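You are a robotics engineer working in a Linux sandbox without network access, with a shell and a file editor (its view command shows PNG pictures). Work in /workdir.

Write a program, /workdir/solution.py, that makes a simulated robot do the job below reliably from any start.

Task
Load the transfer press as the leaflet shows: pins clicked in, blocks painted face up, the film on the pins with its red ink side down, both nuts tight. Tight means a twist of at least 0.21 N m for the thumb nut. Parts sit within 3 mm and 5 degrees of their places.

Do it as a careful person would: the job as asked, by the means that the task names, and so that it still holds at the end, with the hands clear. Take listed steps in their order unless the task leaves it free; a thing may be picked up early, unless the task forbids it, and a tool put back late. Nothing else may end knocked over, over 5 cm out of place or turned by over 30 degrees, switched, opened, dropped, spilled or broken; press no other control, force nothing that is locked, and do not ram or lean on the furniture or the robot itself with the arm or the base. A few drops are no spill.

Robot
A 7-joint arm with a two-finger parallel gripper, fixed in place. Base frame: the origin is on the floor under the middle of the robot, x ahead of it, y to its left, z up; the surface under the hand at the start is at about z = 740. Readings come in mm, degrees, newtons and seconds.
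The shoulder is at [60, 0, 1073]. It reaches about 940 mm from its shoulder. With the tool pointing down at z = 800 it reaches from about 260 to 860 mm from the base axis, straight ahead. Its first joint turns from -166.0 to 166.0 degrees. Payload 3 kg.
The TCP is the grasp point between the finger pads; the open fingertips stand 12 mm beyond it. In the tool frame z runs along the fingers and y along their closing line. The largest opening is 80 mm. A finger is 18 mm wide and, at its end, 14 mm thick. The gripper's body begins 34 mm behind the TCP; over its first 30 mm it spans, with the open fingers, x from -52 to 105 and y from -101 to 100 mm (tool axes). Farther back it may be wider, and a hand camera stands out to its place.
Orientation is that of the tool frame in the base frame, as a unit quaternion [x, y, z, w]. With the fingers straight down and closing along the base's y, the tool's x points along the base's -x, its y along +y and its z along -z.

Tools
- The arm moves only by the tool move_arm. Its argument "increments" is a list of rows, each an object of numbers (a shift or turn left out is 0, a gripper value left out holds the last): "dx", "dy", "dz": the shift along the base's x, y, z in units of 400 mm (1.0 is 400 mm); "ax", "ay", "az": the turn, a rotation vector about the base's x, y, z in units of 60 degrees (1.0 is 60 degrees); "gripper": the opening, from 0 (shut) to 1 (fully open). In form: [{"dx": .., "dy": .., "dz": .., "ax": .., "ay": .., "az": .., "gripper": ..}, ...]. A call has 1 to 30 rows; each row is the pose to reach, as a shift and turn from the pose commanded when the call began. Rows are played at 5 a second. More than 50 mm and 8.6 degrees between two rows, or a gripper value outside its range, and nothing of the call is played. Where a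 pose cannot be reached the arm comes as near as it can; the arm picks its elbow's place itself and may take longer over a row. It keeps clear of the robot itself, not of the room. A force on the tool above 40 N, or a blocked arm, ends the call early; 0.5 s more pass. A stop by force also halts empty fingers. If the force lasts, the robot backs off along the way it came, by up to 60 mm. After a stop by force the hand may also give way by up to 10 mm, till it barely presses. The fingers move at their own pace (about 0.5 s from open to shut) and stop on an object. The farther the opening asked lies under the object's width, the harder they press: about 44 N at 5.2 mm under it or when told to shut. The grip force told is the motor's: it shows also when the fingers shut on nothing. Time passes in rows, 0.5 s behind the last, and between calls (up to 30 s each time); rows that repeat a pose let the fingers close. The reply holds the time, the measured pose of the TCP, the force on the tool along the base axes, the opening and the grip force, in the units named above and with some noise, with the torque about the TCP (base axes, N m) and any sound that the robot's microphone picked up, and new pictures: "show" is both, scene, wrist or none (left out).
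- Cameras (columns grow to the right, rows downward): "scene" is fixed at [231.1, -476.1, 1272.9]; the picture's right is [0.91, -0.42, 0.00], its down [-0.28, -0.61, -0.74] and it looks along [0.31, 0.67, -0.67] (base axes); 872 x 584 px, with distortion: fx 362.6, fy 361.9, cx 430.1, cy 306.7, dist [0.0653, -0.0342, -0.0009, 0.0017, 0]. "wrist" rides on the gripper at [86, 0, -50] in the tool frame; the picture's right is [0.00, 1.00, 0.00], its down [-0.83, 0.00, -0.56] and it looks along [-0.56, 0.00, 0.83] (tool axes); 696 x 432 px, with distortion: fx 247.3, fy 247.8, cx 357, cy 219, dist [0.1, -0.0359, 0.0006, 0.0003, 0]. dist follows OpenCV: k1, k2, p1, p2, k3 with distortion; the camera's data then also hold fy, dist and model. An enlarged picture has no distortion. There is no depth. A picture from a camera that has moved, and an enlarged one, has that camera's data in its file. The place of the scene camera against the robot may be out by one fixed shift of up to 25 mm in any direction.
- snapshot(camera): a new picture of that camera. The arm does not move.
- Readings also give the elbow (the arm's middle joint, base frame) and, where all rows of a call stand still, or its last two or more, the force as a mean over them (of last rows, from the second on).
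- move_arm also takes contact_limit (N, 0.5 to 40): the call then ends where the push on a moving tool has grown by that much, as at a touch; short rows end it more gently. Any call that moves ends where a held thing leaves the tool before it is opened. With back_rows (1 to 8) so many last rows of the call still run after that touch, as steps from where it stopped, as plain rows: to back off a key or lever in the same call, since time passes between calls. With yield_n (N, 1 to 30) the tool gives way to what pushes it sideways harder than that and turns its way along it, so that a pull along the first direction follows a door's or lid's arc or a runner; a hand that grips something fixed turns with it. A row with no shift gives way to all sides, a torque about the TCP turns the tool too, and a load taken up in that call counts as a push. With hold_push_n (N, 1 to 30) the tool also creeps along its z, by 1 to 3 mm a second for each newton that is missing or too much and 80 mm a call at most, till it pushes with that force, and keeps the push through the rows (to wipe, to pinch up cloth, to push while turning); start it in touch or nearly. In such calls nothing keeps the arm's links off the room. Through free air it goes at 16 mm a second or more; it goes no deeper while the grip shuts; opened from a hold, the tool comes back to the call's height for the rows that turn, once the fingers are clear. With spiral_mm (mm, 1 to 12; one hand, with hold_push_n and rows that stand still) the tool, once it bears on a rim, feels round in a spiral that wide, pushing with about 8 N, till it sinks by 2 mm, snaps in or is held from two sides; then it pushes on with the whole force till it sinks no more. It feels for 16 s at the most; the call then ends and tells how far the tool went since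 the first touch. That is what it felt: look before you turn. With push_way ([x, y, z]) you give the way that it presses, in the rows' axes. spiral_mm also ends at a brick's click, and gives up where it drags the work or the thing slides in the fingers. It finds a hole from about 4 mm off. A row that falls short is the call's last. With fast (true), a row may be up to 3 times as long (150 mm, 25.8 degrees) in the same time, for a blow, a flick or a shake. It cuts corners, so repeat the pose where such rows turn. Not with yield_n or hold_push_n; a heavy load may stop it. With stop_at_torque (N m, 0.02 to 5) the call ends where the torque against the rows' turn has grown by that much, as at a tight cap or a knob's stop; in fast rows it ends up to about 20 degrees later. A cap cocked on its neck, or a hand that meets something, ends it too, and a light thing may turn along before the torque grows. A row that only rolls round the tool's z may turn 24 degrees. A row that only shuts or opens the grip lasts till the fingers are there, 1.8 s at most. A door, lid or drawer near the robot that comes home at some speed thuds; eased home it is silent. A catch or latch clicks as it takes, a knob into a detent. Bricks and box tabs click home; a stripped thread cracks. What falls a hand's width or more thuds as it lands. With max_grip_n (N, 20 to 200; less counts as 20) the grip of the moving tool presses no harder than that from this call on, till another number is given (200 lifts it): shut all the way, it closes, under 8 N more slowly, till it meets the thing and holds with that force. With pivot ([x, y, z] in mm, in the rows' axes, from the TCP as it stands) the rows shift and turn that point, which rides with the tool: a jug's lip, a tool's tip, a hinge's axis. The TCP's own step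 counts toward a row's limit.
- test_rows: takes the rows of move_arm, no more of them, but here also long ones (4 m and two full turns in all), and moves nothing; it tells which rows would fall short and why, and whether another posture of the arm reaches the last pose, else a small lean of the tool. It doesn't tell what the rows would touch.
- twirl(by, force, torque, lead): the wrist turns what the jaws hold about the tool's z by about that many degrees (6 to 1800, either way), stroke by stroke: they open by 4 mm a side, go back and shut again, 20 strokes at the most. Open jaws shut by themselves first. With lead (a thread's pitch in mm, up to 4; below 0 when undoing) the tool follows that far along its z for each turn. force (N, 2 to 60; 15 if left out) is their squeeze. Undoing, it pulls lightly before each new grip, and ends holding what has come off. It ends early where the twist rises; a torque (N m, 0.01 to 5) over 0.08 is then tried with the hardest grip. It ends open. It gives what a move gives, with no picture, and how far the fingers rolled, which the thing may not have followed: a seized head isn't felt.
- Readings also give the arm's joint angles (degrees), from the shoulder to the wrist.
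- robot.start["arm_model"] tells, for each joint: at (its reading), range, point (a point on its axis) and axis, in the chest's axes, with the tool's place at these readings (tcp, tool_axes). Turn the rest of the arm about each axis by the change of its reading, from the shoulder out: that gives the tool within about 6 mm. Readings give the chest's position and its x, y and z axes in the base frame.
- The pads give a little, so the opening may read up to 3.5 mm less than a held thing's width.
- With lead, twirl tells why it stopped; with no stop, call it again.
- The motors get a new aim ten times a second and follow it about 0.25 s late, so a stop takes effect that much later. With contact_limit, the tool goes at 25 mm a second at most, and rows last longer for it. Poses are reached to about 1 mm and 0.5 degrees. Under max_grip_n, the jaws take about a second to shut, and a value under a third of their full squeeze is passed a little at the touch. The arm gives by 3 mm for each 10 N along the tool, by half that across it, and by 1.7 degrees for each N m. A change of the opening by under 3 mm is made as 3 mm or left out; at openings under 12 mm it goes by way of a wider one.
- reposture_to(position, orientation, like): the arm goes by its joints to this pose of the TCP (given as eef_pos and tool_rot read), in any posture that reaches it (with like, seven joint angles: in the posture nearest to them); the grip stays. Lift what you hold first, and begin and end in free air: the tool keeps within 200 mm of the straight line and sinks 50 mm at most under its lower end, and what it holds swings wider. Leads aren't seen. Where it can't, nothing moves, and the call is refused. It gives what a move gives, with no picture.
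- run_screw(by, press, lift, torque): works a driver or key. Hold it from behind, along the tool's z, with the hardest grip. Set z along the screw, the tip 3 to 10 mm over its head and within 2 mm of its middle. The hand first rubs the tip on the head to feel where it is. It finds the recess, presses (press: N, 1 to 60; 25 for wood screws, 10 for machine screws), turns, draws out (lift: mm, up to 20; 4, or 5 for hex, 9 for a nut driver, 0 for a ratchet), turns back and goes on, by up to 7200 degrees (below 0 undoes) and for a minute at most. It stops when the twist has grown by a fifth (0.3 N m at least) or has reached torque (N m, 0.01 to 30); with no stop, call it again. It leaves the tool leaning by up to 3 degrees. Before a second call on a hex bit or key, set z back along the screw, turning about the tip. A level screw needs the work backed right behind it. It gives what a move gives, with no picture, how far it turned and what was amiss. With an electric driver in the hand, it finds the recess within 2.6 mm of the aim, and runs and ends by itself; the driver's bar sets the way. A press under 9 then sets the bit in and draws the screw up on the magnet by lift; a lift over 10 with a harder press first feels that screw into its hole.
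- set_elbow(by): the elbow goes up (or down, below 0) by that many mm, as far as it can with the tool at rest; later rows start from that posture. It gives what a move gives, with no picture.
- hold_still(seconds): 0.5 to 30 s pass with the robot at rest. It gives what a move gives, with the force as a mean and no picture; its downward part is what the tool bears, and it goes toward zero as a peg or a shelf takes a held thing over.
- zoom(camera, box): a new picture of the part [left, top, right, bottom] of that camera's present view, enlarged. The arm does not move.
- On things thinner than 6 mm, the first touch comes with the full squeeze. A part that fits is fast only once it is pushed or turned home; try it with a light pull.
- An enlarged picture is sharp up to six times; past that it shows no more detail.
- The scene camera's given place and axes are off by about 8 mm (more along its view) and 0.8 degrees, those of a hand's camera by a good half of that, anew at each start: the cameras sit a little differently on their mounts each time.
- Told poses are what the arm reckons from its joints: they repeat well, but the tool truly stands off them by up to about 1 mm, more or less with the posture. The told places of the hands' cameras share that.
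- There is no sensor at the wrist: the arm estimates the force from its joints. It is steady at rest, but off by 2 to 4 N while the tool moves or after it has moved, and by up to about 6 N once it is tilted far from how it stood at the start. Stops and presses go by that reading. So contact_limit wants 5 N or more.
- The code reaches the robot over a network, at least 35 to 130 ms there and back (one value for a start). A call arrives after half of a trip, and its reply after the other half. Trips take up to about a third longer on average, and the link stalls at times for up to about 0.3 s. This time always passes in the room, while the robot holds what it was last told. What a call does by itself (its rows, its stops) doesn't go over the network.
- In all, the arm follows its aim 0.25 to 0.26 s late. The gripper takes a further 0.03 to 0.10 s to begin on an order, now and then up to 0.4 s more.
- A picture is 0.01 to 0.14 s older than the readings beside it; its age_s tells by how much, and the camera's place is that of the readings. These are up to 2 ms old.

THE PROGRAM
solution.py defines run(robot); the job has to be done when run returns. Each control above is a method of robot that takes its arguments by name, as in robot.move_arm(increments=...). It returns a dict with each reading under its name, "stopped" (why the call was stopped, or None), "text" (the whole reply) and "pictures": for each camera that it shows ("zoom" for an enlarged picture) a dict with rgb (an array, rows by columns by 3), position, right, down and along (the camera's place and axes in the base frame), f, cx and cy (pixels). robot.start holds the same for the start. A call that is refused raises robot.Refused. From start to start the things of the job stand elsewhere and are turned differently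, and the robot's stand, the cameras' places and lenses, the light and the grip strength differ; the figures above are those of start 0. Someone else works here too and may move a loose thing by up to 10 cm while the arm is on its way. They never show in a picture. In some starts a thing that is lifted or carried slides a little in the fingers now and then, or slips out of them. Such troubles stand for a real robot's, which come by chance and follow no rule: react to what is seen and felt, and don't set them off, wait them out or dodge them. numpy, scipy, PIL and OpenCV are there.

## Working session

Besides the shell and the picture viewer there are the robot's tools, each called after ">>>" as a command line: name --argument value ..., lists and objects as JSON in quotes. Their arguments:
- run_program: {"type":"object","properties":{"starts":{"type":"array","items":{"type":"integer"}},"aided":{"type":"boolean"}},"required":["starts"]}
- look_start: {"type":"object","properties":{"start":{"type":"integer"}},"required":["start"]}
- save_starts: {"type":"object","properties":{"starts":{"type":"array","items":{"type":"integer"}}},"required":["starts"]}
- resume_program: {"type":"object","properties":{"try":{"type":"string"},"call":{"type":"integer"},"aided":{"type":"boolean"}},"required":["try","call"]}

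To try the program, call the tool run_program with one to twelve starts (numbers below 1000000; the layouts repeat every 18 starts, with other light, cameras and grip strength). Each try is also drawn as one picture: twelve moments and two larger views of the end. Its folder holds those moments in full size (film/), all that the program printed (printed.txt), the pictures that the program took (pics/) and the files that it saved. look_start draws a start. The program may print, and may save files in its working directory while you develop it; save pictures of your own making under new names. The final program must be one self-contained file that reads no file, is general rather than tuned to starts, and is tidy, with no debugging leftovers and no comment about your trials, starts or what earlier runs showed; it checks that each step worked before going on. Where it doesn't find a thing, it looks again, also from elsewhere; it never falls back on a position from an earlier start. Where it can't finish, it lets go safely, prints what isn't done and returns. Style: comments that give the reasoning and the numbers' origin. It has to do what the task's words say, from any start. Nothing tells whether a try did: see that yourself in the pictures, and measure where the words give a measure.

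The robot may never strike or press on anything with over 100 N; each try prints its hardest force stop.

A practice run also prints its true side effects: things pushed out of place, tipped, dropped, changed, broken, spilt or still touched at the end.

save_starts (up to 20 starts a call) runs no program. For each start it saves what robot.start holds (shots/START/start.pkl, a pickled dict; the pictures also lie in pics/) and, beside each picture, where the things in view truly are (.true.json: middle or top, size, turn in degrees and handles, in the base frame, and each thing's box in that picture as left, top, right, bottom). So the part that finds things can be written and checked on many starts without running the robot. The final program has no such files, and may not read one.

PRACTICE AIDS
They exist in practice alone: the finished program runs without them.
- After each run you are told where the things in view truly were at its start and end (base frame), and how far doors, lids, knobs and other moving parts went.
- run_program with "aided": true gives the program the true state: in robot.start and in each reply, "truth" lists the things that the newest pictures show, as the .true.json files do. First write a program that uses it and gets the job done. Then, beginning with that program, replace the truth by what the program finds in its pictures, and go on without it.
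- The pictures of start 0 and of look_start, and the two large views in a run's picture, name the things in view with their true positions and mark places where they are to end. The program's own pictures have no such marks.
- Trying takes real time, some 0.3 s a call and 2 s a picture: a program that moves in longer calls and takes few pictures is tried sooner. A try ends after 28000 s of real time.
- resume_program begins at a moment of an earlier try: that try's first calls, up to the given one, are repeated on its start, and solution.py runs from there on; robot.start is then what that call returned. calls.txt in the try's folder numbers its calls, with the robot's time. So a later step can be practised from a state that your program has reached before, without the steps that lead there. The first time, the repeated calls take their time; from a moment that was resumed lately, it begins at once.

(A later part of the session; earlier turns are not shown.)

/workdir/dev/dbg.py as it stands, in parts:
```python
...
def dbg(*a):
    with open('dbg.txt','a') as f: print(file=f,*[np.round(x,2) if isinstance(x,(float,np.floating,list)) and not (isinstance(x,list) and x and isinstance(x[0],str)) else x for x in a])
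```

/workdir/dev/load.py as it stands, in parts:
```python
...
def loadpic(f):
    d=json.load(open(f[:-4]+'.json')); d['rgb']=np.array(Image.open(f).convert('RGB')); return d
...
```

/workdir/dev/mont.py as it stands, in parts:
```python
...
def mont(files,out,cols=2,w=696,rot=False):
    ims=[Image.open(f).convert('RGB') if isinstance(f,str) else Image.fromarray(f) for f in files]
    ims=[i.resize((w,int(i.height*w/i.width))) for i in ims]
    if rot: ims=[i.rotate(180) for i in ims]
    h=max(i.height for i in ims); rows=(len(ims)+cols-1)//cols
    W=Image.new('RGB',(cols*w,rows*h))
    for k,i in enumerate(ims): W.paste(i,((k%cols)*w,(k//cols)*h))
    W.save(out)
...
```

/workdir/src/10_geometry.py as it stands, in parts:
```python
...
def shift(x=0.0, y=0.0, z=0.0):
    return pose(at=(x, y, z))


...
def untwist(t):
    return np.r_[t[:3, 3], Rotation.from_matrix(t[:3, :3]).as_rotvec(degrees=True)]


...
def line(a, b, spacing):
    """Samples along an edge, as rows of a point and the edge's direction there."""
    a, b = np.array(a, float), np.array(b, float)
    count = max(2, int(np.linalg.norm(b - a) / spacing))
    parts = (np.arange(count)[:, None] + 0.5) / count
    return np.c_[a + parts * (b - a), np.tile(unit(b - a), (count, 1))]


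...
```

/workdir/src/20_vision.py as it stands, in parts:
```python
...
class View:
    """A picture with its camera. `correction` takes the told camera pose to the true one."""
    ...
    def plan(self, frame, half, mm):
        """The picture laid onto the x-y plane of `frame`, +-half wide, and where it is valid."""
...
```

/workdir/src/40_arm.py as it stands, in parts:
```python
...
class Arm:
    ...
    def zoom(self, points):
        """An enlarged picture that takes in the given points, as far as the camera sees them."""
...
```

```bash
cd /workdir && cat src/30_models.py src/40_arm.py
```

```text
# ---------------------------------------------------------------------------------------------
# The things of the job, as measured in enlarged pictures. The press frame has its origin on the
# bench under the middle of the press, x along it to the right, y towards the leaflet, z up.
# ---------------------------------------------------------------------------------------------

BENCH_Z = 740.0
BED = 40.0                                   # top of the press
POCKET_X = {"white": -66.0, "yellow": 0.0, "blue": 66.0}     # the order in the leaflet's step 3
POCKET_Y = -11.0
PIN_HOLES = [(-50.0, 44.0), (50.0, 44.0)]
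STUDS = [(-119.0, -11.0), (119.0, -11.0)]
STUD_TOP = 98.5


def make_press():
    solids = [box((-135, 135), (-59, 59), (0, BED))]
    edges = [rectangle((-135, 135), (-59, 59), BED, 5)]
    for x in POCKET_X.values():
        outer_x, outer_y = (x - 26.2, x + 26.2), (POCKET_Y - 38.7, POCKET_Y + 38.7)
        # The rim's outer top edge, and the foot of the chamfer inside it.
        edges += [rectangle(outer_x, outer_y, 46.2, 4),
                  rectangle((x - 23.3, x + 23.3), (POCKET_Y - 35.9, POCKET_Y + 35.9), 44.3, 4)]
        for s in (-1, 1):
            solids += [box((x + s * 24.5, x + s * 26.2), outer_y, (BED, 46.2)),
                       box(outer_x, (POCKET_Y + s * 37, POCKET_Y + s * 38.7), (BED, 46.2))]
    edges += [ring(4.3, BED, 20, *hole) for hole in PIN_HOLES]
    edges += [ring(2.95, STUD_TOP, 16, *stud) for stud in STUDS]
    solids += [rod(3.95, (BED, STUD_TOP - 1.5), *stud) for stud in STUDS]
    return Shape(solids, edges, [rod(3.9, (46, STUD_TOP - 3), *stud) for stud in STUDS], 2.5)


PRESS = make_press()

# The leaflet leans back at 58 degrees right behind the press; the wall is behind that.
ROOM = Solids([(shift(0, 72, 4) @ turn(X, 58) @ shift(0, 155, -20), (212, 157, 20), False),
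               box((-210, 210), (72, 266), (0, 5)),
               box((-400, 1500), (-215, 330), (-40, 0)),
               box((-1500, 1500), (330, 400), (-700, 1500))])

# A pin's z runs from the thick peg to the thin one; its origin is the middle of the body.
PIN = Shape([rod(7, (-9, 9)), rod(4, (-20, -9)), rod(3, (9, 19))],
            [ring(7, -9, 28), ring(7, 9, 28), ring(2.9, -20, 14), ring(2, 19, 12)],
            [rod(7, (-9, 9)), rod(4, (-18, -9)), rod(3, (9, 17))], 0.8)
# Collar, nut, block and platen have their origin in the middle of their height.
COLLAR = Shape([rod(12, (-5, 5))], [ring(r, z, n) for z in (-5, 5) for r, n in ((12, 48), (4.5, 24))],
               [rod(12, (-5, 5))])
NUT = Shape([rod(15.7, (-4, 8)), rod(9, (-8, -4))],
            [ring(15.7, 8, 56), ring(15.7, -4, 56), ring(9, -8, 28), ring(4.2, 8, 24), ring(4.2, -8, 24)],
            [rod(15.7, (-4, 8))])
BLOCK = Shape([box((-22.5, 22.5), (-35, 35), (-9, 9))], [cage((-22.5, 22.5), (-35, 35), (-9, 9), 2.5)])
PLATEN = Shape([box((-134, 134), (-41, 41), (-21, -3)), box((-35, 35), (-10, 10), (-3, 21))],
               [cage((-134, 134), (-41, 41), (-21, -3), 5), rectangle((-35, 35), (-10, 10), 21, 4),
                ring(5, -3, 24, -119), ring(5, -3, 24, 119)])
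BOARD = Shape([box((-80, 80), (-60, 60), (-8, 8))], [rectangle((-80, 80), (-60, 60), 8, 4)])
HOLDER = Shape([box((-106, 106), (-35, 35), (-16, -6)), box((-106, 106), (-7, 7), (-6, 16))],
               [rectangle((-106, 106), (-35, 35), -6, 4), rectangle((-106, 106), (-7, 7), 16, 4)])
# The film lies in its x-y plane with the holes towards +y and the red side towards -z.
FILM = Shape([box((-100, 100), (-73, 73), (-1, 1))], [cage((-100, 100), (-73, 73), (-1, 1), 4)])


# ---------------------------------------------------------------------------------------------
# The hand, in the tool frame (outlined from the fixed camera), and its camera.
# ---------------------------------------------------------------------------------------------

MOUNT = pose(np.array([[0, -0.8267, -0.5626], [1, 0, 0], [0, -0.5626, 0.8267]]), (86.2, 0, -50.7))
MOUNT[:3, :3] = Rotation.from_matrix(MOUNT[:3, :3]).as_matrix()
DOWN = pose(np.diag([-1.0, 1, -1]))          # fingers down, the camera on the side of -x
TIP = 12.0                                   # how far the fingertips stand beyond the TCP
PALM = Solids([box((-22, 22), (-103, 103), (-60, -35)), box((-30, 30), (-104, 104), (-132, -60)),
               box((-52, -30), (-18, 18), (-87, -47)),
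               (MOUNT @ shift(0, 0, -13), (15, 13, 13), False), box((30, 85), (-6, 6), (-103, -68)),
               rod(46, (-215, -112)), box((-42, 42), (-92, 0), (-160, -118))])


def fingers(opening):
    """Each finger is a pad 14 mm thick and a shank that stands out to 26 mm."""
    inner = opening / 2
    return Solids(part for s in (-1, 1) for part in (
        box((-9, 9), (s * inner, s * (inner + 14)), (-10, TIP)),
        box((-10, 10), (s * (inner + 4), s * (inner + 20)), (-20, -10)),
        box((-11, 11), (s * (inner + 8), s * (inner + 27)), (-37, -20))))


# ---------------------------------------------------------------------------------------------
# The arm.
# ---------------------------------------------------------------------------------------------

class Trouble(Exception):
    """A step did not go as it should; it may be tried again."""


class Kinematics:
    """The arm's joints, for telling beforehand what it reaches and where its wrist will be."""

    # The robot's own column and the plate that it stands on (base frame).
    BODY = Solids([rod(95, (BENCH_Z, 1130), 60), box((-190, 180), (-130, 225), (690, BENCH_Z))])

    def __init__(self, start):
        model = start["arm_model"]
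        chest = np.array(start["chest position"])
        self.at, self.range = np.array(model["at"]), np.array(model["range"])
        self.points, self.axes = np.array(model["point"]) + chest, unit(model["axis"])
        self.tool = pose(np.array(model["tool_axes"]).T, model["tcp"] + chest)

    def forward(self, joints):
        """The tool's pose, and a point on each joint's axis with that axis."""
        t, points, axes = np.eye(4), np.empty((7, 3)), np.empty((7, 3))
        for i, change in enumerate(np.radians(joints - self.at)):
            points[i], axes[i] = t[:3, :3] @ self.points[i] + t[:3, 3], t[:3, :3] @ self.axes[i]
            rot = cv2.Rodrigues(change * self.axes[i])[0]
            t = t @ pose(rot, self.points[i] - rot @ self.points[i])
        return t @ self.tool, points, axes

    def solve(self, target, joints):
        """Damped least squares from the given joints, 6 degrees inside the limits; or None."""
        low, high = self.range[:, 0] + 6, self.range[:, 1] - 6
        joints = np.clip(joints, low, high)
        for k in range(40):
            tool, points, axes = self.forward(joints)
            # 300 mm weigh as much as one radian.
            miss = np.r_[(target[:3, 3] - tool[:3, 3]) / 300,
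                         Rotation.from_matrix(target[:3, :3] @ tool[:3, :3].T).as_rotvec()]
            if np.abs(miss).max() < 2e-3 and k > 2:
                return joints
            slopes = np.vstack([np.cross(axes, tool[:3, 3] - points).T / 300, axes.T])
            miss *= min(1, 0.5 / np.linalg.norm(miss))
            # The spare freedom keeps the elbow up and the joints off their limits.
            wish = np.clip(low + 20 - joints, 0, None) - np.clip(joints - high + 20, 0, None)
            wish[2] -= 0.5 * joints[2]
            wish = np.radians(wish) * 0.3 * (k < 20)
            for _ in range(2):
                move = wish + slopes.T @ np.linalg.solve(slopes @ slopes.T + 1e-3 * np.eye(6), miss - slopes @ wish)
                stuck = ((joints <= low) & (move < 0)) | ((joints >= high) & (move > 0))
                if not stuck.any():
                    break
                slopes, wish = slopes * ~stuck, wish * ~stuck
            joints = np.clip(joints + np.degrees(move), low, high)
        return None

    def may_reach(self, target):
        """A quick test: the last joint's housing, 210 mm behind the TCP, is within 800 mm."""
        return np.linalg.norm(target[:3, 3] - 210 * target[:3, 2] - self.points[0]) < 800

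    def natural(self, target):
        """Joints for a pose in the plain elbow-up posture, with the wrist rolled to suit; or None."""
        if not self.may_reach(target):
            return None
        wrist = target[:3, 3] - 210 * target[:3, 2]
        swivel = heading(wrist - self.points[0])
        roll = swivel - heading((swing(target[:3, 2], -Z) @ target)[:3, 0]) + 180
        middle = self.range[6].mean()
        roll = (roll - middle + 180) % 360 - 180 + middle
        return self.solve(target, np.array([swivel, 15, 0, 110, 0, 55, roll]))

    def links(self, joints):
        """The wrist's housing and the forearm."""
        _, points, axes = self.forward(joints)
        forearm = unit(points[3] - points[4])
        return Solids([(shift(*points[4]) @ swing(Z, axes[5]), (55, 55, 85), True),
                       (shift(*points[4] + 190 * forearm) @ swing(Z, forearm), (75, 75, 150), True)])

    def ease(self, joints):
        """Degrees from the nearest joint limit."""
        return min((joints - self.range[:, 0]).min(), (self.range[:, 1] - joints).min())


class Arm:
    """Moves and pictures. Rows are laid out from the measured pose, so errors never add up."""

    def __init__(self, robot):
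        self.robot = robot
        self.kinematics = Kinematics(robot.start)
        self.correction = np.eye(4)
        self.note(robot.start)

    def note(self, reply):
        self.tool = pose(Rotation.from_quat(reply["tool_rot"]).as_matrix(), reply["eef_pos"])
        self.joints = np.array(reply["joint angles"])
        self.width, self.force = reply["width"], np.array(reply["force"])
        return reply

    def rows(self, poses, opening=None):
        rows = []
        for t in poses:
            spin = Rotation.from_matrix(t[:3, :3] @ self.tool[:3, :3].T).as_rotvec(degrees=True)
            values = np.r_[(t[:3, 3] - self.tool[:3, 3]) / 400, spin / 60]
            rows.append(dict(zip(("dx", "dy", "dz", "ax", "ay", "az"), values.tolist())))
            if opening is not None:
                rows[-1]["gripper"] = float(np.clip(opening / 80, 0, 1))
        return rows

    def follow(self, waypoints, mm=40, degrees=7.5, opening=None, **options):
        """Go through the waypoints in rows of at most that size. Returns the last reply."""
        poses, last = [], self.tool
        for waypoint in waypoints:
            count = steps_between(last, waypoint, mm, degrees)
            poses += [between(last, waypoint, (i + 1) / count) for i in range(count)]
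            last = waypoint
        while poses:
            # A call holds 30 rows, and its turn has to stay under half a circle.
            count = min(30, int(170 / degrees))
            poses[:1] = [between(self.tool, poses[0], k / n) for n in [steps_between(self.tool, poses[0], 48, 8.3)]
                         for k in range(1, n + 1)]
            part, poses = poses[:count], poses[count:]
            reply = self.note(self.robot.move_arm(increments=self.rows(part, opening), **options))
            if reply["stopped"]:
                break
        return reply

    def go(self, waypoints, **options):
        """A move through free air: any stop, or falling short, is trouble."""
        reply = self.follow(waypoints, **options)
        miss = untwist(inv(self.tool) @ waypoints[-1])
        if reply["stopped"] or np.linalg.norm(miss[:3]) > 8 or np.linalg.norm(miss[3:]) > 3:
            raise Trouble(f"a move ended early ({reply['stopped'] or 'out of reach'})")

    def settle(self, target):
        """Come to a pose more exactly than the 1 mm and 0.5 degrees of a single move."""
        for _ in range(4):
            miss = untwist(inv(self.tool) @ target)
            if np.linalg.norm(miss[:3]) < 0.3 and np.linalg.norm(miss[3:]) < 0.15:
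                break
            self.go([target, target], mm=15, degrees=4)

    def grip(self, opening, **options):
        return self.note(self.robot.move_arm(increments=self.rows([self.tool] * 2, opening), **options))

    def view(self, picture):
        tool = View(picture).told @ inv(MOUNT)
        view = View(picture, self.correction, (fingers(self.width + 1) + fingers(self.width - 1)).moved(tool))
        view.tool = tool
        return view

    def snapshot(self):
        return self.view(self.robot.snapshot(camera="wrist")["pictures"]["wrist"])

    def zoom(self, points):
        """An enlarged picture that takes in the given points, as far as the camera sees them."""
        lens = View(self.robot.start["pictures"]["wrist"])
        lens.camera = self.tool @ MOUNT @ self.correction
        uv = np.clip(lens.project(points), 0, lens.size)
        # Pictures are sharp up to six times.
        half = np.maximum((uv.max(0) - uv.min(0)) / 2, lens.size / 12)
        middle = np.clip((uv.max(0) + uv.min(0)) / 2, half, lens.size - half)
        reply = self.robot.zoom(camera="wrist", box=[int(v) for v in (*middle - half, *middle + half)])
        return self.view(reply["pictures"]["zoom"])
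```

```bash
cd /workdir && cat src/50_bench.py src/60_cell.py dev/dbg.py dev/build.sh dev/load.py dev/main_collect.py dev/geofit.py
```

```text
# ---------------------------------------------------------------------------------------------
# Finding the press, which gives the frame for everything else.
# ---------------------------------------------------------------------------------------------

def patch(at, x, y=None, z=0.0):
    """Points round the rim of a rectangle +-x, +-y in the frame `at`."""
    y = x if y is None else y
    return apply(at, [(i * x, j * y, z) for i in (-1, 0, 1) for j in (-1, 0, 1)])


def blobs(mask, least):
    """The middles (column, row) of a mask's patches of at least so many pixels, largest first."""
    _, _, stats, middles = cv2.connectedComponentsWithStats(mask.astype(np.uint8))
    order = 1 + np.argsort(-stats[1:, cv2.CC_STAT_AREA])
    return [middles[i] for i in order if stats[i, cv2.CC_STAT_AREA] >= least]


def spot_press(view):
    """The press's rough pose from one wide picture, with its support; the best green patch wins."""
    frame, mm = shift(400, 0, BENCH_Z + BED), 4
    image, valid = view.plan(frame, (700, 1000), mm)
    red, green, blue = np.moveaxis(image + 8, 2, 0)
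    # The press is the only green thing on the bench, but the leaflet has pictures of it.
    share = cv2.blur((valid & (green > 1.02 * red) & (green > 1.02 * blue)).astype(np.float32), (25, 25))
    best = (np.eye(4), 0.0)
    for _ in range(6):
        _, most, _, (u, v) = cv2.minMaxLoc(share)
        if most < 0.3:
            break
        cv2.circle(share, (u, v), 22, 0, -1)
        place = frame @ shift(u * mm - 700, v * mm - 1000, -BED)
        # Its front faces the robot, give or take a quarter turn.
        facing = heading(place[:3, 3]) - 90
        guesses = [place @ turn(Z, facing + a) for a in range(-90, 90, 3)]
        for guess in search(view, PRESS, guesses, 100, 2.0, keep=2):
            best = max(best, fit([view], PRESS, guess, (5, 5, 5, 0, 0, 2), 3), key=lambda f: f[1])
    return best


def calibrate(views, press, correction):
    """Fit the press's pose and the camera's seat on the hand to several pictures at once."""
    def model(x):
        return press @ twist(x[:6]), [view.told @ correction @ twist(x[6:]) for view in views]

    # The camera's told place is off by some 5 mm and 0.5 degrees.
    x, _ = adjust(views, PRESS, model, (5, 5, 5, 0.1, 0.1, 1, 5, 5, 5, 0.5, 0.5, 0.5), 1.0)
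    return press @ twist(x[:6]), correction @ twist(x[6:])


def sight_press(view, press, reach):
    """The press's pose as this one picture has it, with its support."""
    guesses = search(view, PRESS, [press @ turn(Z, a) @ shift(z=z) for a in (-1, -0.5, 0, 0.5, 1)
                                   for z in (-6, -3, 0, 3, 6)], reach, 0.7)
    return max((fit([view], PRESS, g, (5, 5, 5, 0.5, 0.5, 1), 1.5) for g in guesses), key=lambda f: f[1])


def seat_from_sightings(views, sightings, press):
    """A first seat of the camera: the one that brings the single sightings together."""
    corners = patch(np.eye(4), 100, 40, BED)

    def misses(x):
        return np.concatenate([(apply(view.told @ twist(x[6:]) @ inv(view.camera) @ seen, corners)
                                - apply(press @ twist(x[:6]), corners)).ravel() for view, seen in zip(views, sightings)]
                              + [x / (10, 10, 10, 0.1, 0.1, 5, 5, 5, 5, 0.5, 0.5, 0.5)])

    x = least_squares(misses, np.zeros(12), loss="soft_l1").x
    return press @ twist(x[:6]), twist(x[6:])


# ---------------------------------------------------------------------------------------------
# The robot at the bench: what stands where, and getting about without touching it.
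# ---------------------------------------------------------------------------------------------

def hand_down(yaw, lean=0.0, roll=0.0):
    """A tool pose whose camera looks along `yaw`. Leaning lowers the camera's side."""
    return turn(Z, yaw) @ turn(Y, lean) @ turn(X, roll) @ DOWN


class Cell:
    def __init__(self, robot):
        self.robot, self.arm = robot, Arm(robot)
        self.press = None
        self.things = {}                     # name: (shape, pose)
        self.held = None                     # (shape, pose in the tool frame)

    def obstacles(self, without=()):
        solids = (PRESS.solids + ROOM).moved(self.press)
        for name, (shape, at) in self.things.items():
            if name not in without:
                solids += shape.solids.moved(at)
        return solids

    def posture(self, tool, obstacles, joints=None):
        """Joints for a tool pose at which wrist and forearm touch nothing; or None."""
        kinematics = self.arm.kinematics
        joints = kinematics.natural(tool) if joints is None else kinematics.solve(tool, joints)
        if joints is None or (kinematics.links(joints).gaps(obstacles + kinematics.BODY).min() < 5
                              or PALM.moved(tool).gaps(kinematics.BODY).min() < 20):
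            return None
        return joints

    def travel(self, target, opening=None):
        """Go to a pose over the lowest way that is clear, so that nothing has far to fall."""
        arm, obstacles = self.arm, self.obstacles()
        body = PALM + fingers(arm.width) + fingers(arm.width if opening is None else opening)
        if self.held:
            body += self.held[0].solids.moved(self.held[1])
        goal = self.posture(target, obstacles)
        if goal is None:
            raise Trouble("a pose is out of reach")
        # The hand turns as it would if all joints ran evenly, which is the way that they allow.
        count = max(steps_between(arm.tool, target, 30, 7), int(np.abs(goal - arm.joints).max() / 8))
        parts = np.arange(1, count + 1) / count
        turns = [arm.kinematics.forward(arm.joints + p * (goal - arm.joints))[0] for p in parts[:-1]] + [target]
        wanted = min(15, *(body.moved(t).gaps(obstacles).min() - 1 for t in (arm.tool, target)))
        start, end = arm.tool[:3, 3], target[:3, 3]
        for height in [None, *np.arange(max(start[2], end[2]), 1200, 20)]:
            a, b = (start, end) if height is None else (np.r_[start[:2], height], np.r_[end[:2], height])
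            way = [pose(t[:3, :3], a + p * (b - a)) for t, p in zip(turns, parts)]
            way = [pose(arm.tool[:3, :3], a), *way, target]
            if self.way_is_clear(way, body, obstacles, wanted):
                return arm.go(way[1 if height is None else 0:] + [target], opening=opening)
        # No straight way: rise, and let the joints find one.
        height = max(start[2], end[2], 1100)
        arm.go([pose(arm.tool[:3, :3], np.r_[start[:2], height])], opening=opening)
        self.reposture(pose(target[:3, :3], np.r_[end[:2], height]), goal)
        return arm.go([target, target])

    def way_is_clear(self, way, body, obstacles, wanted):
        poses = [between(a, b, (i + 1) / n) for a, b in zip([self.arm.tool] + way, way)
                 for n in [steps_between(a, b, 20, 8)] for i in range(n)]
        if any(body.moved(t).gaps(obstacles).min() < wanted for t in poses):
            return False
        joints = self.arm.joints
        for t in poses[::2]:
            joints = self.posture(t, obstacles, joints)
            if joints is None:
                return False
        return True

    def reposture(self, target, like):
        try:
            self.arm.note(self.robot.reposture_to(
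                position=target[:3, 3].tolist(), like=like.tolist(),
                orientation=Rotation.from_matrix(target[:3, :3]).as_quat().tolist()))
        except self.robot.Refused as refusal:
            raise Trouble(f"the arm cannot change its posture ({refusal})")

    def lookout(self, point, away, yaw, slant=0.0):
        """A reachable pose whose camera is `away` from a point and sees it `slant` off plumb.

        The camera looks along `yaw` if it can, else as near to that as it can."""
        obstacles = self.obstacles()
        hand = PALM + fingers(80)
        choices = itertools.product((0, 40, 80, 140), range(-180, 180, 20), (0, 15, 30, 45))
        for back, off, more in sorted(choices, key=lambda c: c[0] + abs(c[1]) / 2 + 3 * c[2]):
            # At a lean of 34 degrees the camera looks straight down; less spares the reach.
            tool = hand_down(yaw + off, 20 - slant - more)
            eye = point + (away + back) * (turn(Z, yaw + off) @ turn(Y, -slant - more))[:3, 2]
            tool[:3, 3] = eye - tool[:3, :3] @ MOUNT[:3, 3]
            if (slant + more <= 50 and self.arm.kinematics.may_reach(tool)
                    and hand.moved(tool).gaps(obstacles).min() > 20 and self.posture(tool, obstacles) is not None):
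                return tool
        raise Trouble("there is no place to look from")

    def look(self, at, half, away, yaw, slant=0.0):
        """An enlarged picture of the patch +-half round the pose `at`."""
        self.travel(self.lookout(at[:3, 3], away, yaw, slant))
        self.arm.go([self.arm.tool] * 2)
        return self.arm.zoom(patch(at, *half))

    @property
    def facing(self):
        return heading(self.press[:3, 1])

    def find_press(self):
        arm, start = self.arm, self.robot.start["pictures"]
        self.press, score = spot_press(arm.view(start["wrist"]))
        if score < 0.7:
            self.press, score = max((self.press, score), spot_press(View(start["scene"])), key=lambda f: f[1])
        # Failing that, look round from high above everything.
        for yaw in (45, 0, 90, -45, -90):
            if score > 0.6:
                break
            arm.go([shift(z=1150 - arm.tool[2, 3]) @ arm.tool])
            above = turn(Z, yaw) @ shift(480, 0, 1150) @ DOWN
            self.reposture(above, arm.kinematics.natural(above))
            self.press, score = spot_press(arm.snapshot())
        if score <= 0.6:
            raise Trouble("the press is nowhere in sight")
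        self.press[2, 3] = BENCH_Z
        # Until the bench has been looked over, all beside the press counts as tall as the film.
        self.things["unseen"] = (Shape([box((-420, -130), (-220, 200), (0, 160))]), self.press)
        views, sightings = [], []
        for yaw, slant in ((0, 0), (70, 20), (0, 35), (-70, 20), (-140, 0)):
            view = self.look(self.press @ shift(z=BED + 15), (150, 75), 270, self.facing + yaw, slant)
            seen, score = sight_press(view, self.press, 15 if views else 60)
            if score > 0.6:
                if not views:
                    self.press = pose(turn(Z, heading(seen[:3, 0]))[:3, :3], (*seen[:2, 3], BENCH_Z))
                views.append(view)
                sightings.append(seen)
        if len(views) < 3:
            raise Trouble("the press could not be made out from close by")
        self.press, arm.correction = calibrate(views, *seat_from_sightings(views, sightings, self.press))
        dbg("calibrated", untwist(self.press), untwist(arm.correction), [support([v], PRESS, self.press) for v in views])
        dbg("  per view", np.array([untwist(inv(self.press @ shift(z=BED)) @ fit([v], PRESS, self.press, (1, 1, 1, .1, .1, .1), .5)[0] @ shift(z=BED))[:3] for v in views]).ravel())

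import pickle as _pk, time as _time
np.set_printoptions(precision=2,suppress=True,linewidth=200)
def dbg(*a):
    with open('dbg.txt','a') as f: print(file=f,*[np.round(x,2) if isinstance(x,(float,np.floating,list)) and not (isinstance(x,list) and x and isinstance(x[0],str)) else x for x in a])
#!/bin/bash
# build.sh [main.py]: development build with debug output
cd /workdir; cat src/*.py dev/dbg.py $@ > solution.py; python3 -m py_compile solution.py && rm -rf __pycache__
import glob,sys,json,pickle
import numpy as np, cv2
from PIL import Image
np.set_printoptions(precision=2,suppress=True,linewidth=200)
sys.path.insert(0,'/workdir/dev')
from mont import mont
for _f in sorted(glob.glob('/workdir/src/*.py')): exec(compile(open(_f).read(),_f,'exec'))
def loadpic(f):
    d=json.load(open(f[:-4]+'.json')); d['rgb']=np.array(Image.open(f).convert('RGB')); return d
def draw(view,items,up=1,gamma=.7):
    im=(255*(np.clip(view.image,0,255)/255)**gamma).astype('u1'); im=cv2.resize(im,None,fx=up,fy=up,interpolation=cv2.INTER_CUBIC)
    for it in items:
        shape,at=it[:2]; col=it[2] if len(it)>2 else (255,0,255)
        rows=visible_edges(view,shape,at,it[3] if len(it)>3 else Solids())
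        for u,v in view.project(apply(at,rows[:,:3])):
            cv2.circle(im,(int(((u+.5)*up-.5)*16),int(((v+.5)*up-.5)*16)),14,col,-1,cv2.LINE_AA,4)
    return im
def run(robot):
    t0=_time.time()
    c=Cell(robot); c.find_press(); out=[]
    raw=robot.zoom; 
    for (x,y,hx,hy) in [(-270,-115,145,110),(-285,125,130,105),(-20,-135,160,90),(270,-95,160,130),(300,110,130,120)]:
        for yaw,slant in((0,0),(70,20)):
            try:
                v=c.look(c.press@shift(x,y,8),(hx,hy),330,c.facing+yaw,slant); out.append(((x,y,hx,hy),yaw)); 
            except Trouble as e: print(x,y,e)
            dbg(x,y,yaw,heading(-c.arm.tool[:3,0])-c.facing,c.arm.joints)
    c.look(c.press@shift(135,72,4)@turn(X,58)@shift(0,230,0),(60,40),300,c.facing,45)
    _pk.dump(dict(press=c.press,corr=c.arm.correction,zones=out),open('log.pkl','wb'))
    print(_time.time()-t0)
def geofit(V,build,g,gfree,at0,free,Efree,E0=np.eye(4),widths=(12,8,6,4,3,2,2,2),perview=0,blockers=None,names=None):
    """build(g)->Shape whose sample count does not change for small g steps"""
    g=np.array(g,float); gfree=np.array(gfree,float); ng=len(g); n=ng+12+6*len(V)
    fr=np.r_[gfree,free,Efree,np.tile(np.array([1,1,1,.1,.1,.1])*perview,len(V))]; idx=np.flatnonzero(fr); x=np.zeros(n)
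    def cams(x): return [v.told@E0@twist(x[ng+6:ng+12])@twist(x[ng+12+6*i:ng+18+6*i]) for i,v in enumerate(V)]
    for w in widths:
        at=at0@twist(x[ng:ng+6]); S=build(g+x[:ng]); M=[]
        def allrows(S,at,eye):
            hide=S.solids; S.solids=Solids(); r=S.outline(at,eye); S.solids=hide; return r
        for v,c in zip(V,cams(x)):
            v.camera=c; r=allrows(S,at,v.eye); ok=~S.solids.hide(r[:,:3],apply(inv(at),v.eye))&v.inside(v.project(apply(at,r[:,:3])),4)&~v.blockers.hide(apply(at,r[:,:3]),v.eye)
            M.append((ok,*seek_edges(v,apply(at,r[ok,:3]),r[ok,3:]@at[:3,:3].T,w)))
        def res(x):
            at=at0@twist(x[ng:ng+6]); S=build(g+x[:ng])
            return np.concatenate([((v.pixels(apply(inv(c)@at,allrows(S,at,c[:3,3])[m[0],:3]))-m[1])*m[2]).sum(1) for v,c,m in zip(V,cams(x),M)])
        r=res(x); J=np.stack([(res(x+1e-4*np.eye(n)[j])-r)/1e-4 for j in idx],1); cl=np.concatenate([m[3] for m in M]); d=np.zeros(len(idx))
        for t in(.7,.5,.35,.35):
            W=cl**2/(1+((r+J@d)/(t*w))**2)**2; N=J.T@(J*W[:,None])+np.diag(fr[idx]**-2.)
            d=-np.linalg.solve(N,J.T@(W*r)+x[idx]/fr[idx]**2)
        x[idx]+=d
    for v,c in zip(V,cams(x)): v.camera=c
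    print('med res',np.median(abs(r[cl>.5])))
    print(dict(zip(names.split(',') if names else range(ng),(g+x[:ng]).round(2).tolist()))); print('pose',x[ng:ng+6],'E',x[ng+6:ng+12])
    if perview: print(x[ng+12:].reshape(-1,6))
    return g+x[:ng],at0@twist(x[ng:ng+6]),E0@twist(x[ng+6:ng+12])
```

View /workdir/start0/pics/000_scene.png

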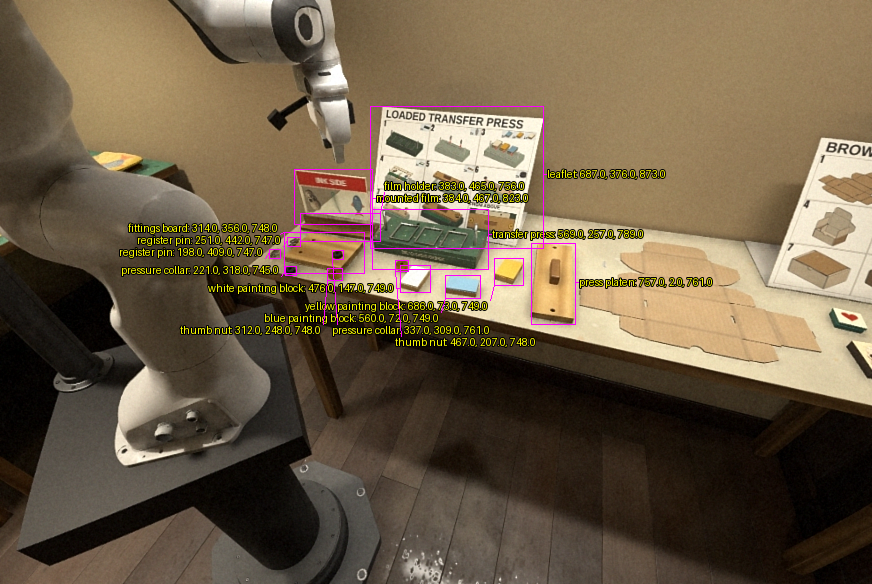

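View /workdir/start0/pics/000_wrist.png

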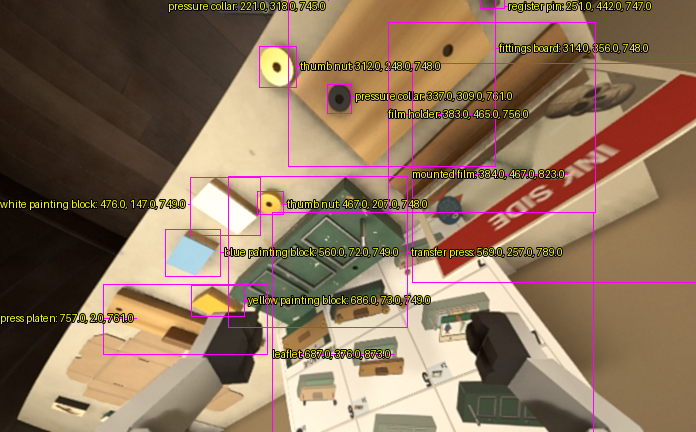

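View /tmp/b.png

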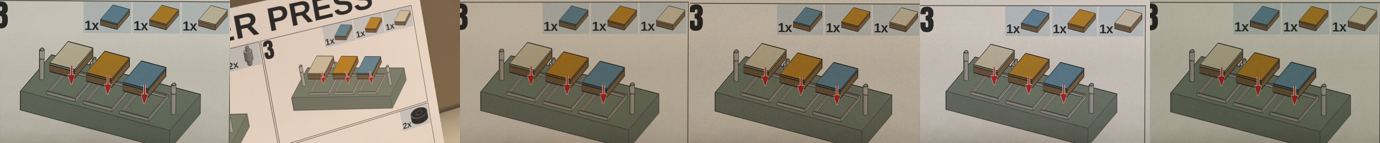

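View /tmp/a.png

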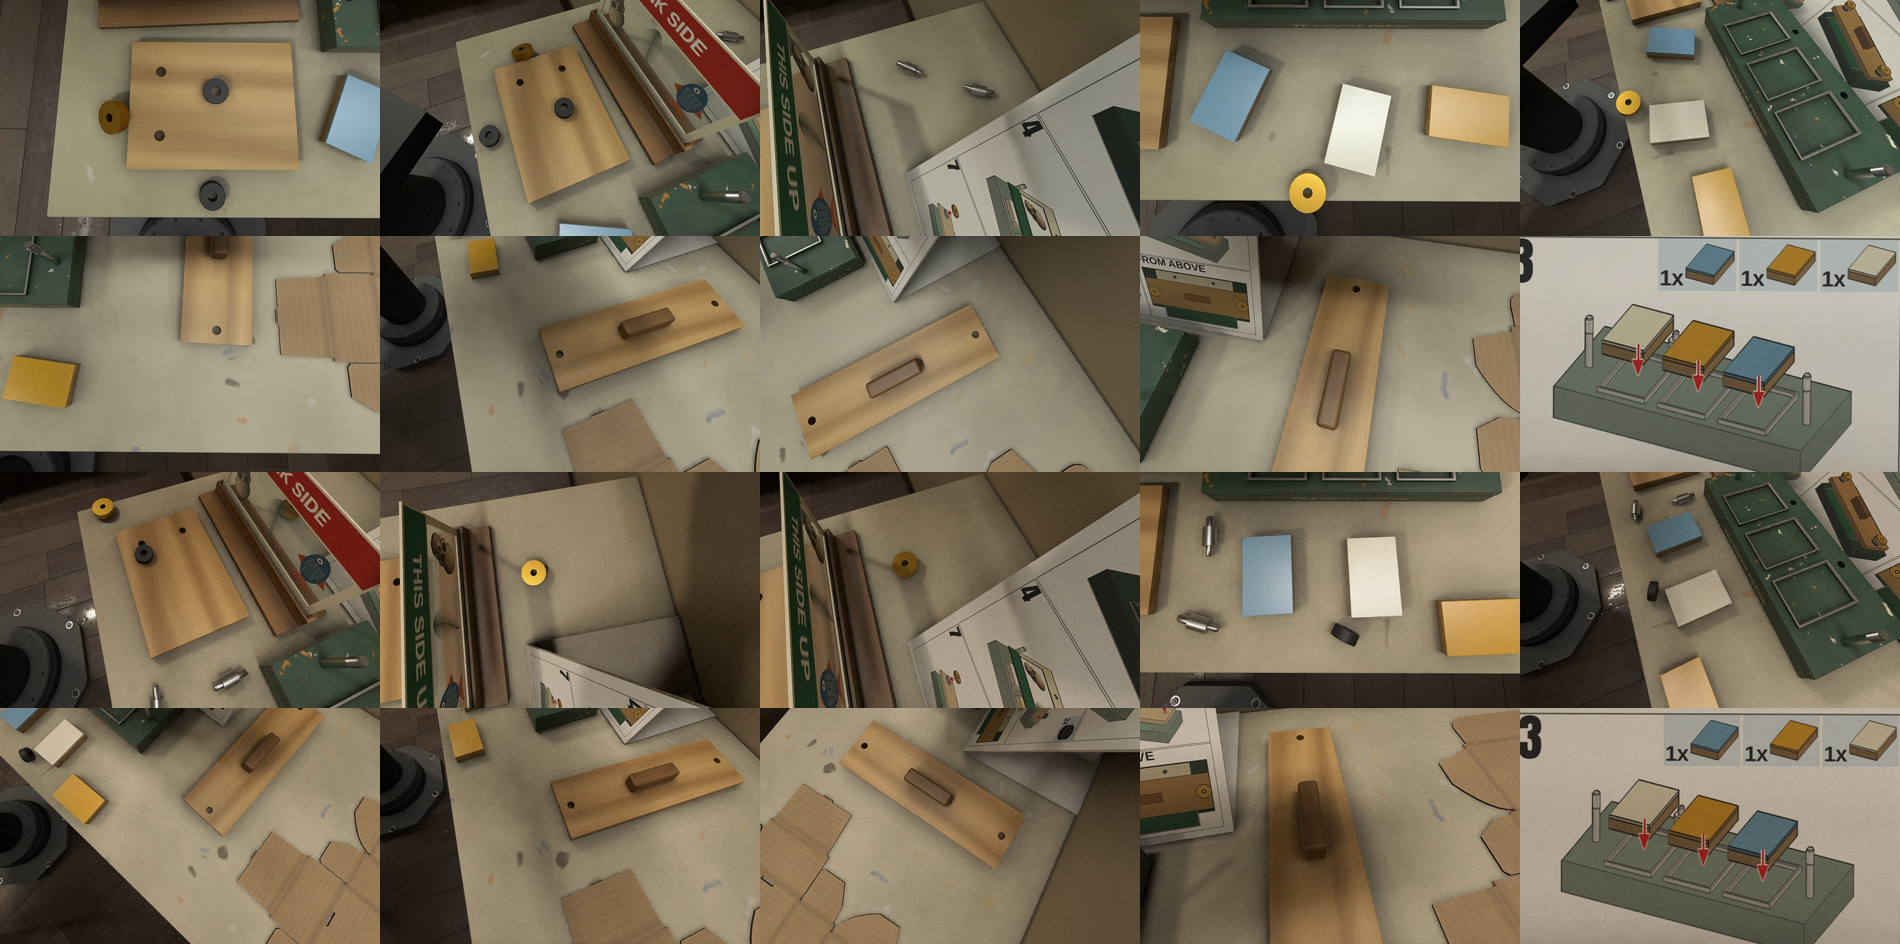

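```bash
cd /workdir; ls runs runs/008_start3 runs/008_start3/pics; cat runs/008_start3/calls.txt | head -40; cat dev/mont.py; cat dev/base0.py
```

```text
runs:
002_start0
003_start0
004_start0
005_start0
006_start1
006_start14
006_start2
007_start14
008_start12
008_start14
008_start17
008_start2
008_start3
008_start9

runs/008_start3:
calls.txt
dbg.txt
film
film.png
log.pkl
pics
printed.txt
solution.py

runs/008_start3/pics:
000_scene.json
000_scene.png
000_wrist.json
000_wrist.png
004_zoom.json
004_zoom.png
007_zoom.json
007_zoom.png
011_zoom.json
011_zoom.png
015_zoom.json
015_zoom.png
018_zoom.json
018_zoom.png
022_zoom.json
022_zoom.png
026_zoom.json
026_zoom.png
031_zoom.json
031_zoom.png
035_zoom.json
035_zoom.png
038_zoom.json
038_zoom.png
042_zoom.json
042_zoom.png
046_zoom.json
046_zoom.png
049_zoom.json
049_zoom.png
053_zoom.json
053_zoom.png
056_zoom.json
056_zoom.png
1 4.9 s move_arm
2 5.9 s move_arm
3 6.0 s zoom
4 9.5 s move_arm
5 10.5 s move_arm
6 10.5 s zoom
7 14.0 s move_arm
8 15.0 s move_arm
9 15.1 s zoom
10 18.5 s move_arm
11 19.5 s move_arm
12 19.6 s zoom
13 23.0 s move_arm
14 24.0 s move_arm
15 24.1 s zoom
16 29.8 s move_arm
17 30.8 s move_arm
18 30.9 s zoom
19 34.1 s move_arm
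20 35.1 s move_arm
21 35.1 s zoom
22 38.5 s move_arm
23 40.7 s move_arm
24 41.7 s move_arm
25 41.8 s zoom
26 45.0 s move_arm
27 46.0 s move_arm
28 46.0 s zoom
29 49.2 s move_arm
30 50.2 s move_arm
31 50.3 s zoom
32 53.5 s move_arm
33 54.5 s move_arm
34 54.5 s zoom
35 57.8 s move_arm
36 58.7 s move_arm
37 58.8 s zoom
38 61.4 s move_arm
39 62.4 s move_arm
40 62.5 s zoom
import sys,glob
from PIL import Image
def mont(files,out,cols=2,w=696,rot=False):
    ims=[Image.open(f).convert('RGB') if isinstance(f,str) else Image.fromarray(f) for f in files]
    ims=[i.resize((w,int(i.height*w/i.width))) for i in ims]
    if rot: ims=[i.rotate(180) for i in ims]
    h=max(i.height for i in ims); rows=(len(ims)+cols-1)//cols
    W=Image.new('RGB',(cols*w,rows*h))
    for k,i in enumerate(ims): W.paste(i,((k%cols)*w,(k//cols)*h))
    W.save(out)
if __name__=='__main__':
    mont(sys.argv[4:],sys.argv[1],int(sys.argv[2]),abs(int(sys.argv[3])),int(sys.argv[3])<0)
import numpy as np, pickle, cv2
from scipy.spatial.transform import Rotation as Rot
def rz(a): return Rot.from_euler('z',a,degrees=True).as_matrix()
def rx(a): return Rot.from_euler('x',a,degrees=True).as_matrix()
def ry(a): return Rot.from_euler('y',a,degrees=True).as_matrix()
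DOWN=np.diag([-1.,1,-1])
class A:
    def __init__(s,robot):
        s.r=robot; s.upd(robot.start); s.cp=s.p.copy(); s.cR=s.R.copy(); s.log=[]
    def upd(s,d):
        s.d=d
        if 'eef_pos' in d:
            s.p=np.array(d['eef_pos']); s.R=Rot.from_quat(d['tool_rot']).as_matrix()
        return d
    def go(s,p=None,R=None,g=None,step=45,ang=8,hold=0,**kw):
        p=s.cp if p is None else np.array(p,float); R=s.cR if R is None else R
        while True:
            dp=p-s.cp; rv=Rot.from_matrix(R@s.cR.T).as_rotvec(degrees=True)
            n=max(1,int(np.ceil(max(np.linalg.norm(dp)/step,np.linalg.norm(rv)/ang))))
            m=min(n,30-hold)
            rows=[]
            for i in list(range(1,m+1))+[m]*hold:
                f=i/n; r=dict(zip(('dx','dy','dz','ax','ay','az'),map(float,np.r_[dp*f/400,rv*f/60])))
                if g is not None: r['gripper']=g/80
                rows.append(r)
            d=s.upd(s.r.move_arm(increments=rows,**kw))
            s.cp=s.cp+dp*m/n; s.cR=Rot.from_rotvec(rv*m/n,degrees=True).as_matrix()@s.cR
            if d['stopped']:
                print('STOP',d['stopped']); s.cp=s.p.copy(); s.cR=s.R.copy(); return d
            if m==n: return d
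    def err(s):
        return np.round(s.p-s.cp,2), np.round(Rot.from_matrix(s.R@s.cR.T).as_rotvec(degrees=True),2)
    def zoom(s,box):
        d=s.r.zoom(camera='wrist',box=box); s.log.append((s.p,s.R,d['pictures']['zoom'])); return d
    def snap(s):
        d=s.r.snapshot(camera='wrist'); s.log.append((s.p,s.R,d['pictures']['wrist'])); return d
    def aim(s,target,dist,yaw,tilt=0):
        R=rz(yaw)@ry(tilt)@DOWN
        cam=np.array(target)-R@np.array([-.5627,0,.8266])*dist
        return s.go(cam-R@np.array([86,0,-50.]),R,hold=2)
    def zat(s,target,half):
        R=s.R; cam=s.p+R@np.array([86,0,-50.]); v=np.array(target)-cam
        x=v@(R@[0,1,0]); y=v@(R@[-.8266,0,-.5627]); z=v@(R@[-.5627,0,.8266])
        x/=z;y/=z; r=x*x+y*y; k=1+.1*r-.036*r*r
        u,w=357+247*x*k,219+247*y*k; h=half/z*247
        return s.zoom([int(max(0,u-h*1.6)),int(max(0,w-h)),int(min(696,u+h*1.6)),int(min(432,w+h))])
```

```bash
cd /workdir && cat > /tmp/w.py <<'E'
exec(open('dev/load.py').read())
ims=[]
for s,k in (('12',None),('17',None),('3',None)):
    L=pickle.load(open(f'runs/008_start{s}/log.pkl','rb')); P=L['press']
    fs=sorted(glob.glob(f'runs/008_start{s}/pics/*zoom.png'))
    print(s,untwist(P),len(fs)); print(open(f'runs/008_start{s}/dbg.txt').read())
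    for f in fs[7:8]+fs[12:13]:
        v=View(loadpic(f),L['corr']); im,ok=v.plan(P@shift(0,100,0),(500,300),1.0)
        im=(255*(im/255)**.6*ok[...,None]).astype('u1')[::-1].copy()
        for y in range(-200,401,50): cv2.line(im,(0,400-y),(30,400-y),(255,0,0)); cv2.putText(im,str(y),(32,404-y),0,.4,(255,0,0))
        for y in (260,280,300): cv2.line(im,(70,400-y),(1000,400-y),(0,0,255))
        ims.append(im[:350])
mont(ims,'/tmp/a.png',2,900)
E
python3 /tmp/w.py; cat shots/0/pics/000_scene.true.json | head -60
```

```text
12 [568.27 186.85 740.11   0.01   0.04 -45.31] 15
calibrated [568.27 186.85 740.11   0.01   0.04 -45.31] [ 2.86  2.84  7.59  0.62 -0.12 -0.29] [0.88 0.82 0.92 0.8  0.86]
  per view [-0.02 -0.01  0.08 -0.08  0.04  0.01  0.05 -0.11  0.06  0.07  0.03 -0.04 -0.02  0.04 -0.17]
-270 -115 0 0.02 [ 39.2  -1.4  10.6 128.4   1.9  72.9   4.2]
-270 -115 70 70.06 [ 51.  -26.8  -3.2 155.7  -1.9  51.1 -65.4]
-285 125 0 8.54 [49.5 32.  -0.3 80.3  1.3 85.3 -4.1]
-285 125 70 70.22 [ 40.4  14.2   8.1 109.7  -2.3  56.2 -65.3]
-20 -135 0 -0.04 [ 27.6   1.8  -5.8 124.6  -7.9  72.3 -19.3]
-20 -135 70 70.06 [ 29.  -18.3 -17.5 147.7  -7.3  50.1 -97.7]
270 -95 0 0.22 [ 16.6  37.8 -21.2  75.2  -1.6  83.  -46.6]
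270 -95 70 69.55 [   1.2   21.2  -11.    99.6    4.5   59.9 -125.6]
300 110 0 60.38 [ 18.7  54.2 -12.2  48.2 -10.2  77.2 -91.2]
300 110 70 9.83 [  7.1  53.4 -10.5  46.5   8.5  80.7 -55.1]

17 [533.39 221.92 740.61  -0.02   0.01 -45.1 ] 15
calibrated [533.39 221.92 740.61  -0.02   0.01 -45.1 ] [-0.46 -1.21  3.73  0.35  0.03  0.31] [0.8  0.81 0.91 0.81 0.88]
  per view [-0.02 -0.01 -0.1  -0.06 -0.06  0.09  0.12 -0.07  0.04  0.03  0.12  0.16 -0.11  0.01  0.15]
-270 -115 0 -0.09 [ 33.2  -0.4  22.  127.1   4.   73.2   8.6]
-270 -115 70 70.1 [ 46.  -26.3   9.6 155.    5.6  50.9 -63.9]
-285 125 0 8.29 [46.2 30.9  8.8 82.9 -0.6 84.   2. ]
-285 125 70 69.85 [ 36.7  15.3  17.2 108.7  -5.5  56.9 -58.5]
-20 -135 0 0.25 [ 23.5  -1.2   3.3 128.4  -6.2  71.7 -15.5]
-20 -135 70 69.84 [ 27.3 -22.7 -10.1 152.1  -5.   50.2 -93.6]
270 -95 0 0.16 [ 16.4  30.2 -14.9  85.6  -6.2  80.2 -40.8]
270 -95 70 70.1 [  -0.8   14.3   -5.2  109.3    1.5   56.4 -121.6]
300 110 0 59.95 [ 20.8  45.2  -8.1  63.  -14.5  72.9 -85.3]
300 110 70 69.84 [   4.3   50.2    0.7   51.4   -0.6   78.2 -109.9]

3 [604.71 223.   739.63   0.02  -0.06 -44.89] 15
calibrated [604.71 223.   739.63   0.02  -0.06 -44.89] [ 0.96  0.3  -7.87  0.35  0.29 -0.15] [0.81 0.84 0.92 0.8  0.89]
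  per view [ 0.03 -0.02 -0.23  0.05 -0.02 -0.15 -0.02 -0.01  0.18 -0.23  0.06 -0.02  0.03 -0.11  0.07]
-270 -115 0 -0.08 [ 34.7   6.9  15.1 118.3   0.   75.    5. ]
-270 -115 70 69.8 [ 42.3 -17.6   5.1 147.7   1.8  49.9 -68.8]
-285 125 0 41.15 [ 52.3  46.4   5.4  57.  -12.2  93.1 -28.6]
-285 125 70 70.31 [ 36.9  23.1  12.7  97.1  -6.1  60.7 -63.8]
-20 -135 0 0.31 [ 26.2   9.4  -2.5 114.8  -6.9  74.6 -18.8]
-20 -135 70 69.9 [ 21.3 -10.   -6.7 140.   -1.1  49.8 -99.5]
270 -95 0 -0.1 [ 14.2  48.7 -17.4  55.7  -1.1  91.6 -44.1]
270 -95 70 70.06 [  -2.1   26.8   -3.4   90.6    1.9   62.7 -121.2]
300 110 0 99.93 [  13.7   42.2   -2.8   70.8  -15.6   54.2 -125.5]
300 110 70 10.33 [  1.2  43.4  -4.1  68.3  17.4  61.  -64.4]

{"time_s": 0.0, "things": [{"name": "white painting block", "centre": [476.0, 147.0, 749.0], "size": [45.0, 70.0, 18.0], "yaw": -49.0, "tilt": 0, "foot_top_z": [740.0, 758.0], "box": [400, 265, 430, 292]}, {"name": "yellow painting block", "centre": [686.0, 73.0, 749.0], "size": [45.0, 70.0, 18.0], "yaw": 126.0, "tilt": 0, "foot_top_z": [740.0, 758.0], "box": [494, 258, 523, 285]}, {"name": "blue painting block", "centre": [560.0, 72.0, 749.0], "size": [45.0, 70.0, 18.0], "yaw": -131.0, "tilt": 0, "foot_top_z": [740.0, 758.0], "box": [445, 275, 480, 298]}, {"name": "pressure collar", "centre": [337.0, 309.0, 761.0], "size": [24.0, 24.0, 10.0], "yaw": 133.0, "tilt": 0, "foot_top_z": [756.0, 766.0], "box": [332, 250, 343, 259]}, {"name": "pressure collar", "centre": [221.0, 318.0, 745.0], "size": [24.0, 24.0, 10.0], "yaw": -65.0, "tilt": 0, "foot_top_z": [740.0, 750.0], "box": [285, 266, 296, 275]}, {"name": "mounted film", "centre": [384.0, 467.0, 823.0], "size": [200.0, 146.0, 2.0], "yaw": -42.0, "tilt": 92, "foot_top_z": [750.0, 896.0], "box": [294, 169, 372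, 224]}, {"name": "press platen", "centre": [757.0, 2.0, 761.0], "size": [268.0, 82.0, 42.0], "yaw": 50.0, "tilt": 0, "foot_top_z": [740.0, 782.0], "box": [531, 243, 575, 324]}, {"name": "register pin", "centre": [251.0, 442.0, 747.0], "size": [14.0, 14.0, 39.0], "yaw": -149.0, "tilt": 90, "foot_top_z": [740.0, 754.0], "box": [287, 237, 300, 246]}, {"name": "thumb nut", "centre": [312.0, 248.0, 748.0], "size": [32.0, 32.0, 16.0], "yaw": -166.0, "tilt": 0, "foot_top_z": [740.0, 756.0], "box": [327, 268, 342, 280]}, {"name": "register pin", "centre": [198.0, 409.0, 747.0], "size": [14.0, 14.0, 39.0], "yaw": -131.0, "tilt": 90, "foot_top_z": [740.0, 754.0], "box": [269, 249, 280, 258]}, {"name": "thumb nut", "centre": [467.0, 207.0, 748.0], "size": [32.0, 32.0, 16.0], "yaw": -62.0, "tilt": 0, "foot_top_z": [740.0, 756.0], "box": [395, 260, 408, 271]}, {"name": "fittings board", "centre": [314.0, 356.0, 748.0], "size": [160.0, 120.0, 16.0], "yaw": -44.0, "tilt": 0, "foot_top_z": [740.0, 756.0], "box": [284, 232, 364, 273]}, {"name": "film holder", "centre": [383.0, 465.0, 756.0], "size": [212.0, 70.0, 32.0], "yaw": -42.0, "tilt": 0, "foot_top_z": [740.0, 772.0], "box": [300, 213, 380, 241]}, {"name": "transfer press", "centre": [569.0, 257.0, 789.0], "size": [270.0, 118.0, 98.0], "yaw": -45.0, "tilt": 0, "foot_top_z": [740.0, 838.0], "box": [372, 209, 488, 269]}, {"name": "leaflet", "centre": [687.0, 376.0, 873.0], "size": [420.0, 193.0, 265.0], "yaw": -45.0, "tilt": 0, "foot_top_z": [740.0, 1005.0], "box": [370, 106, 543, 248]}]}
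```

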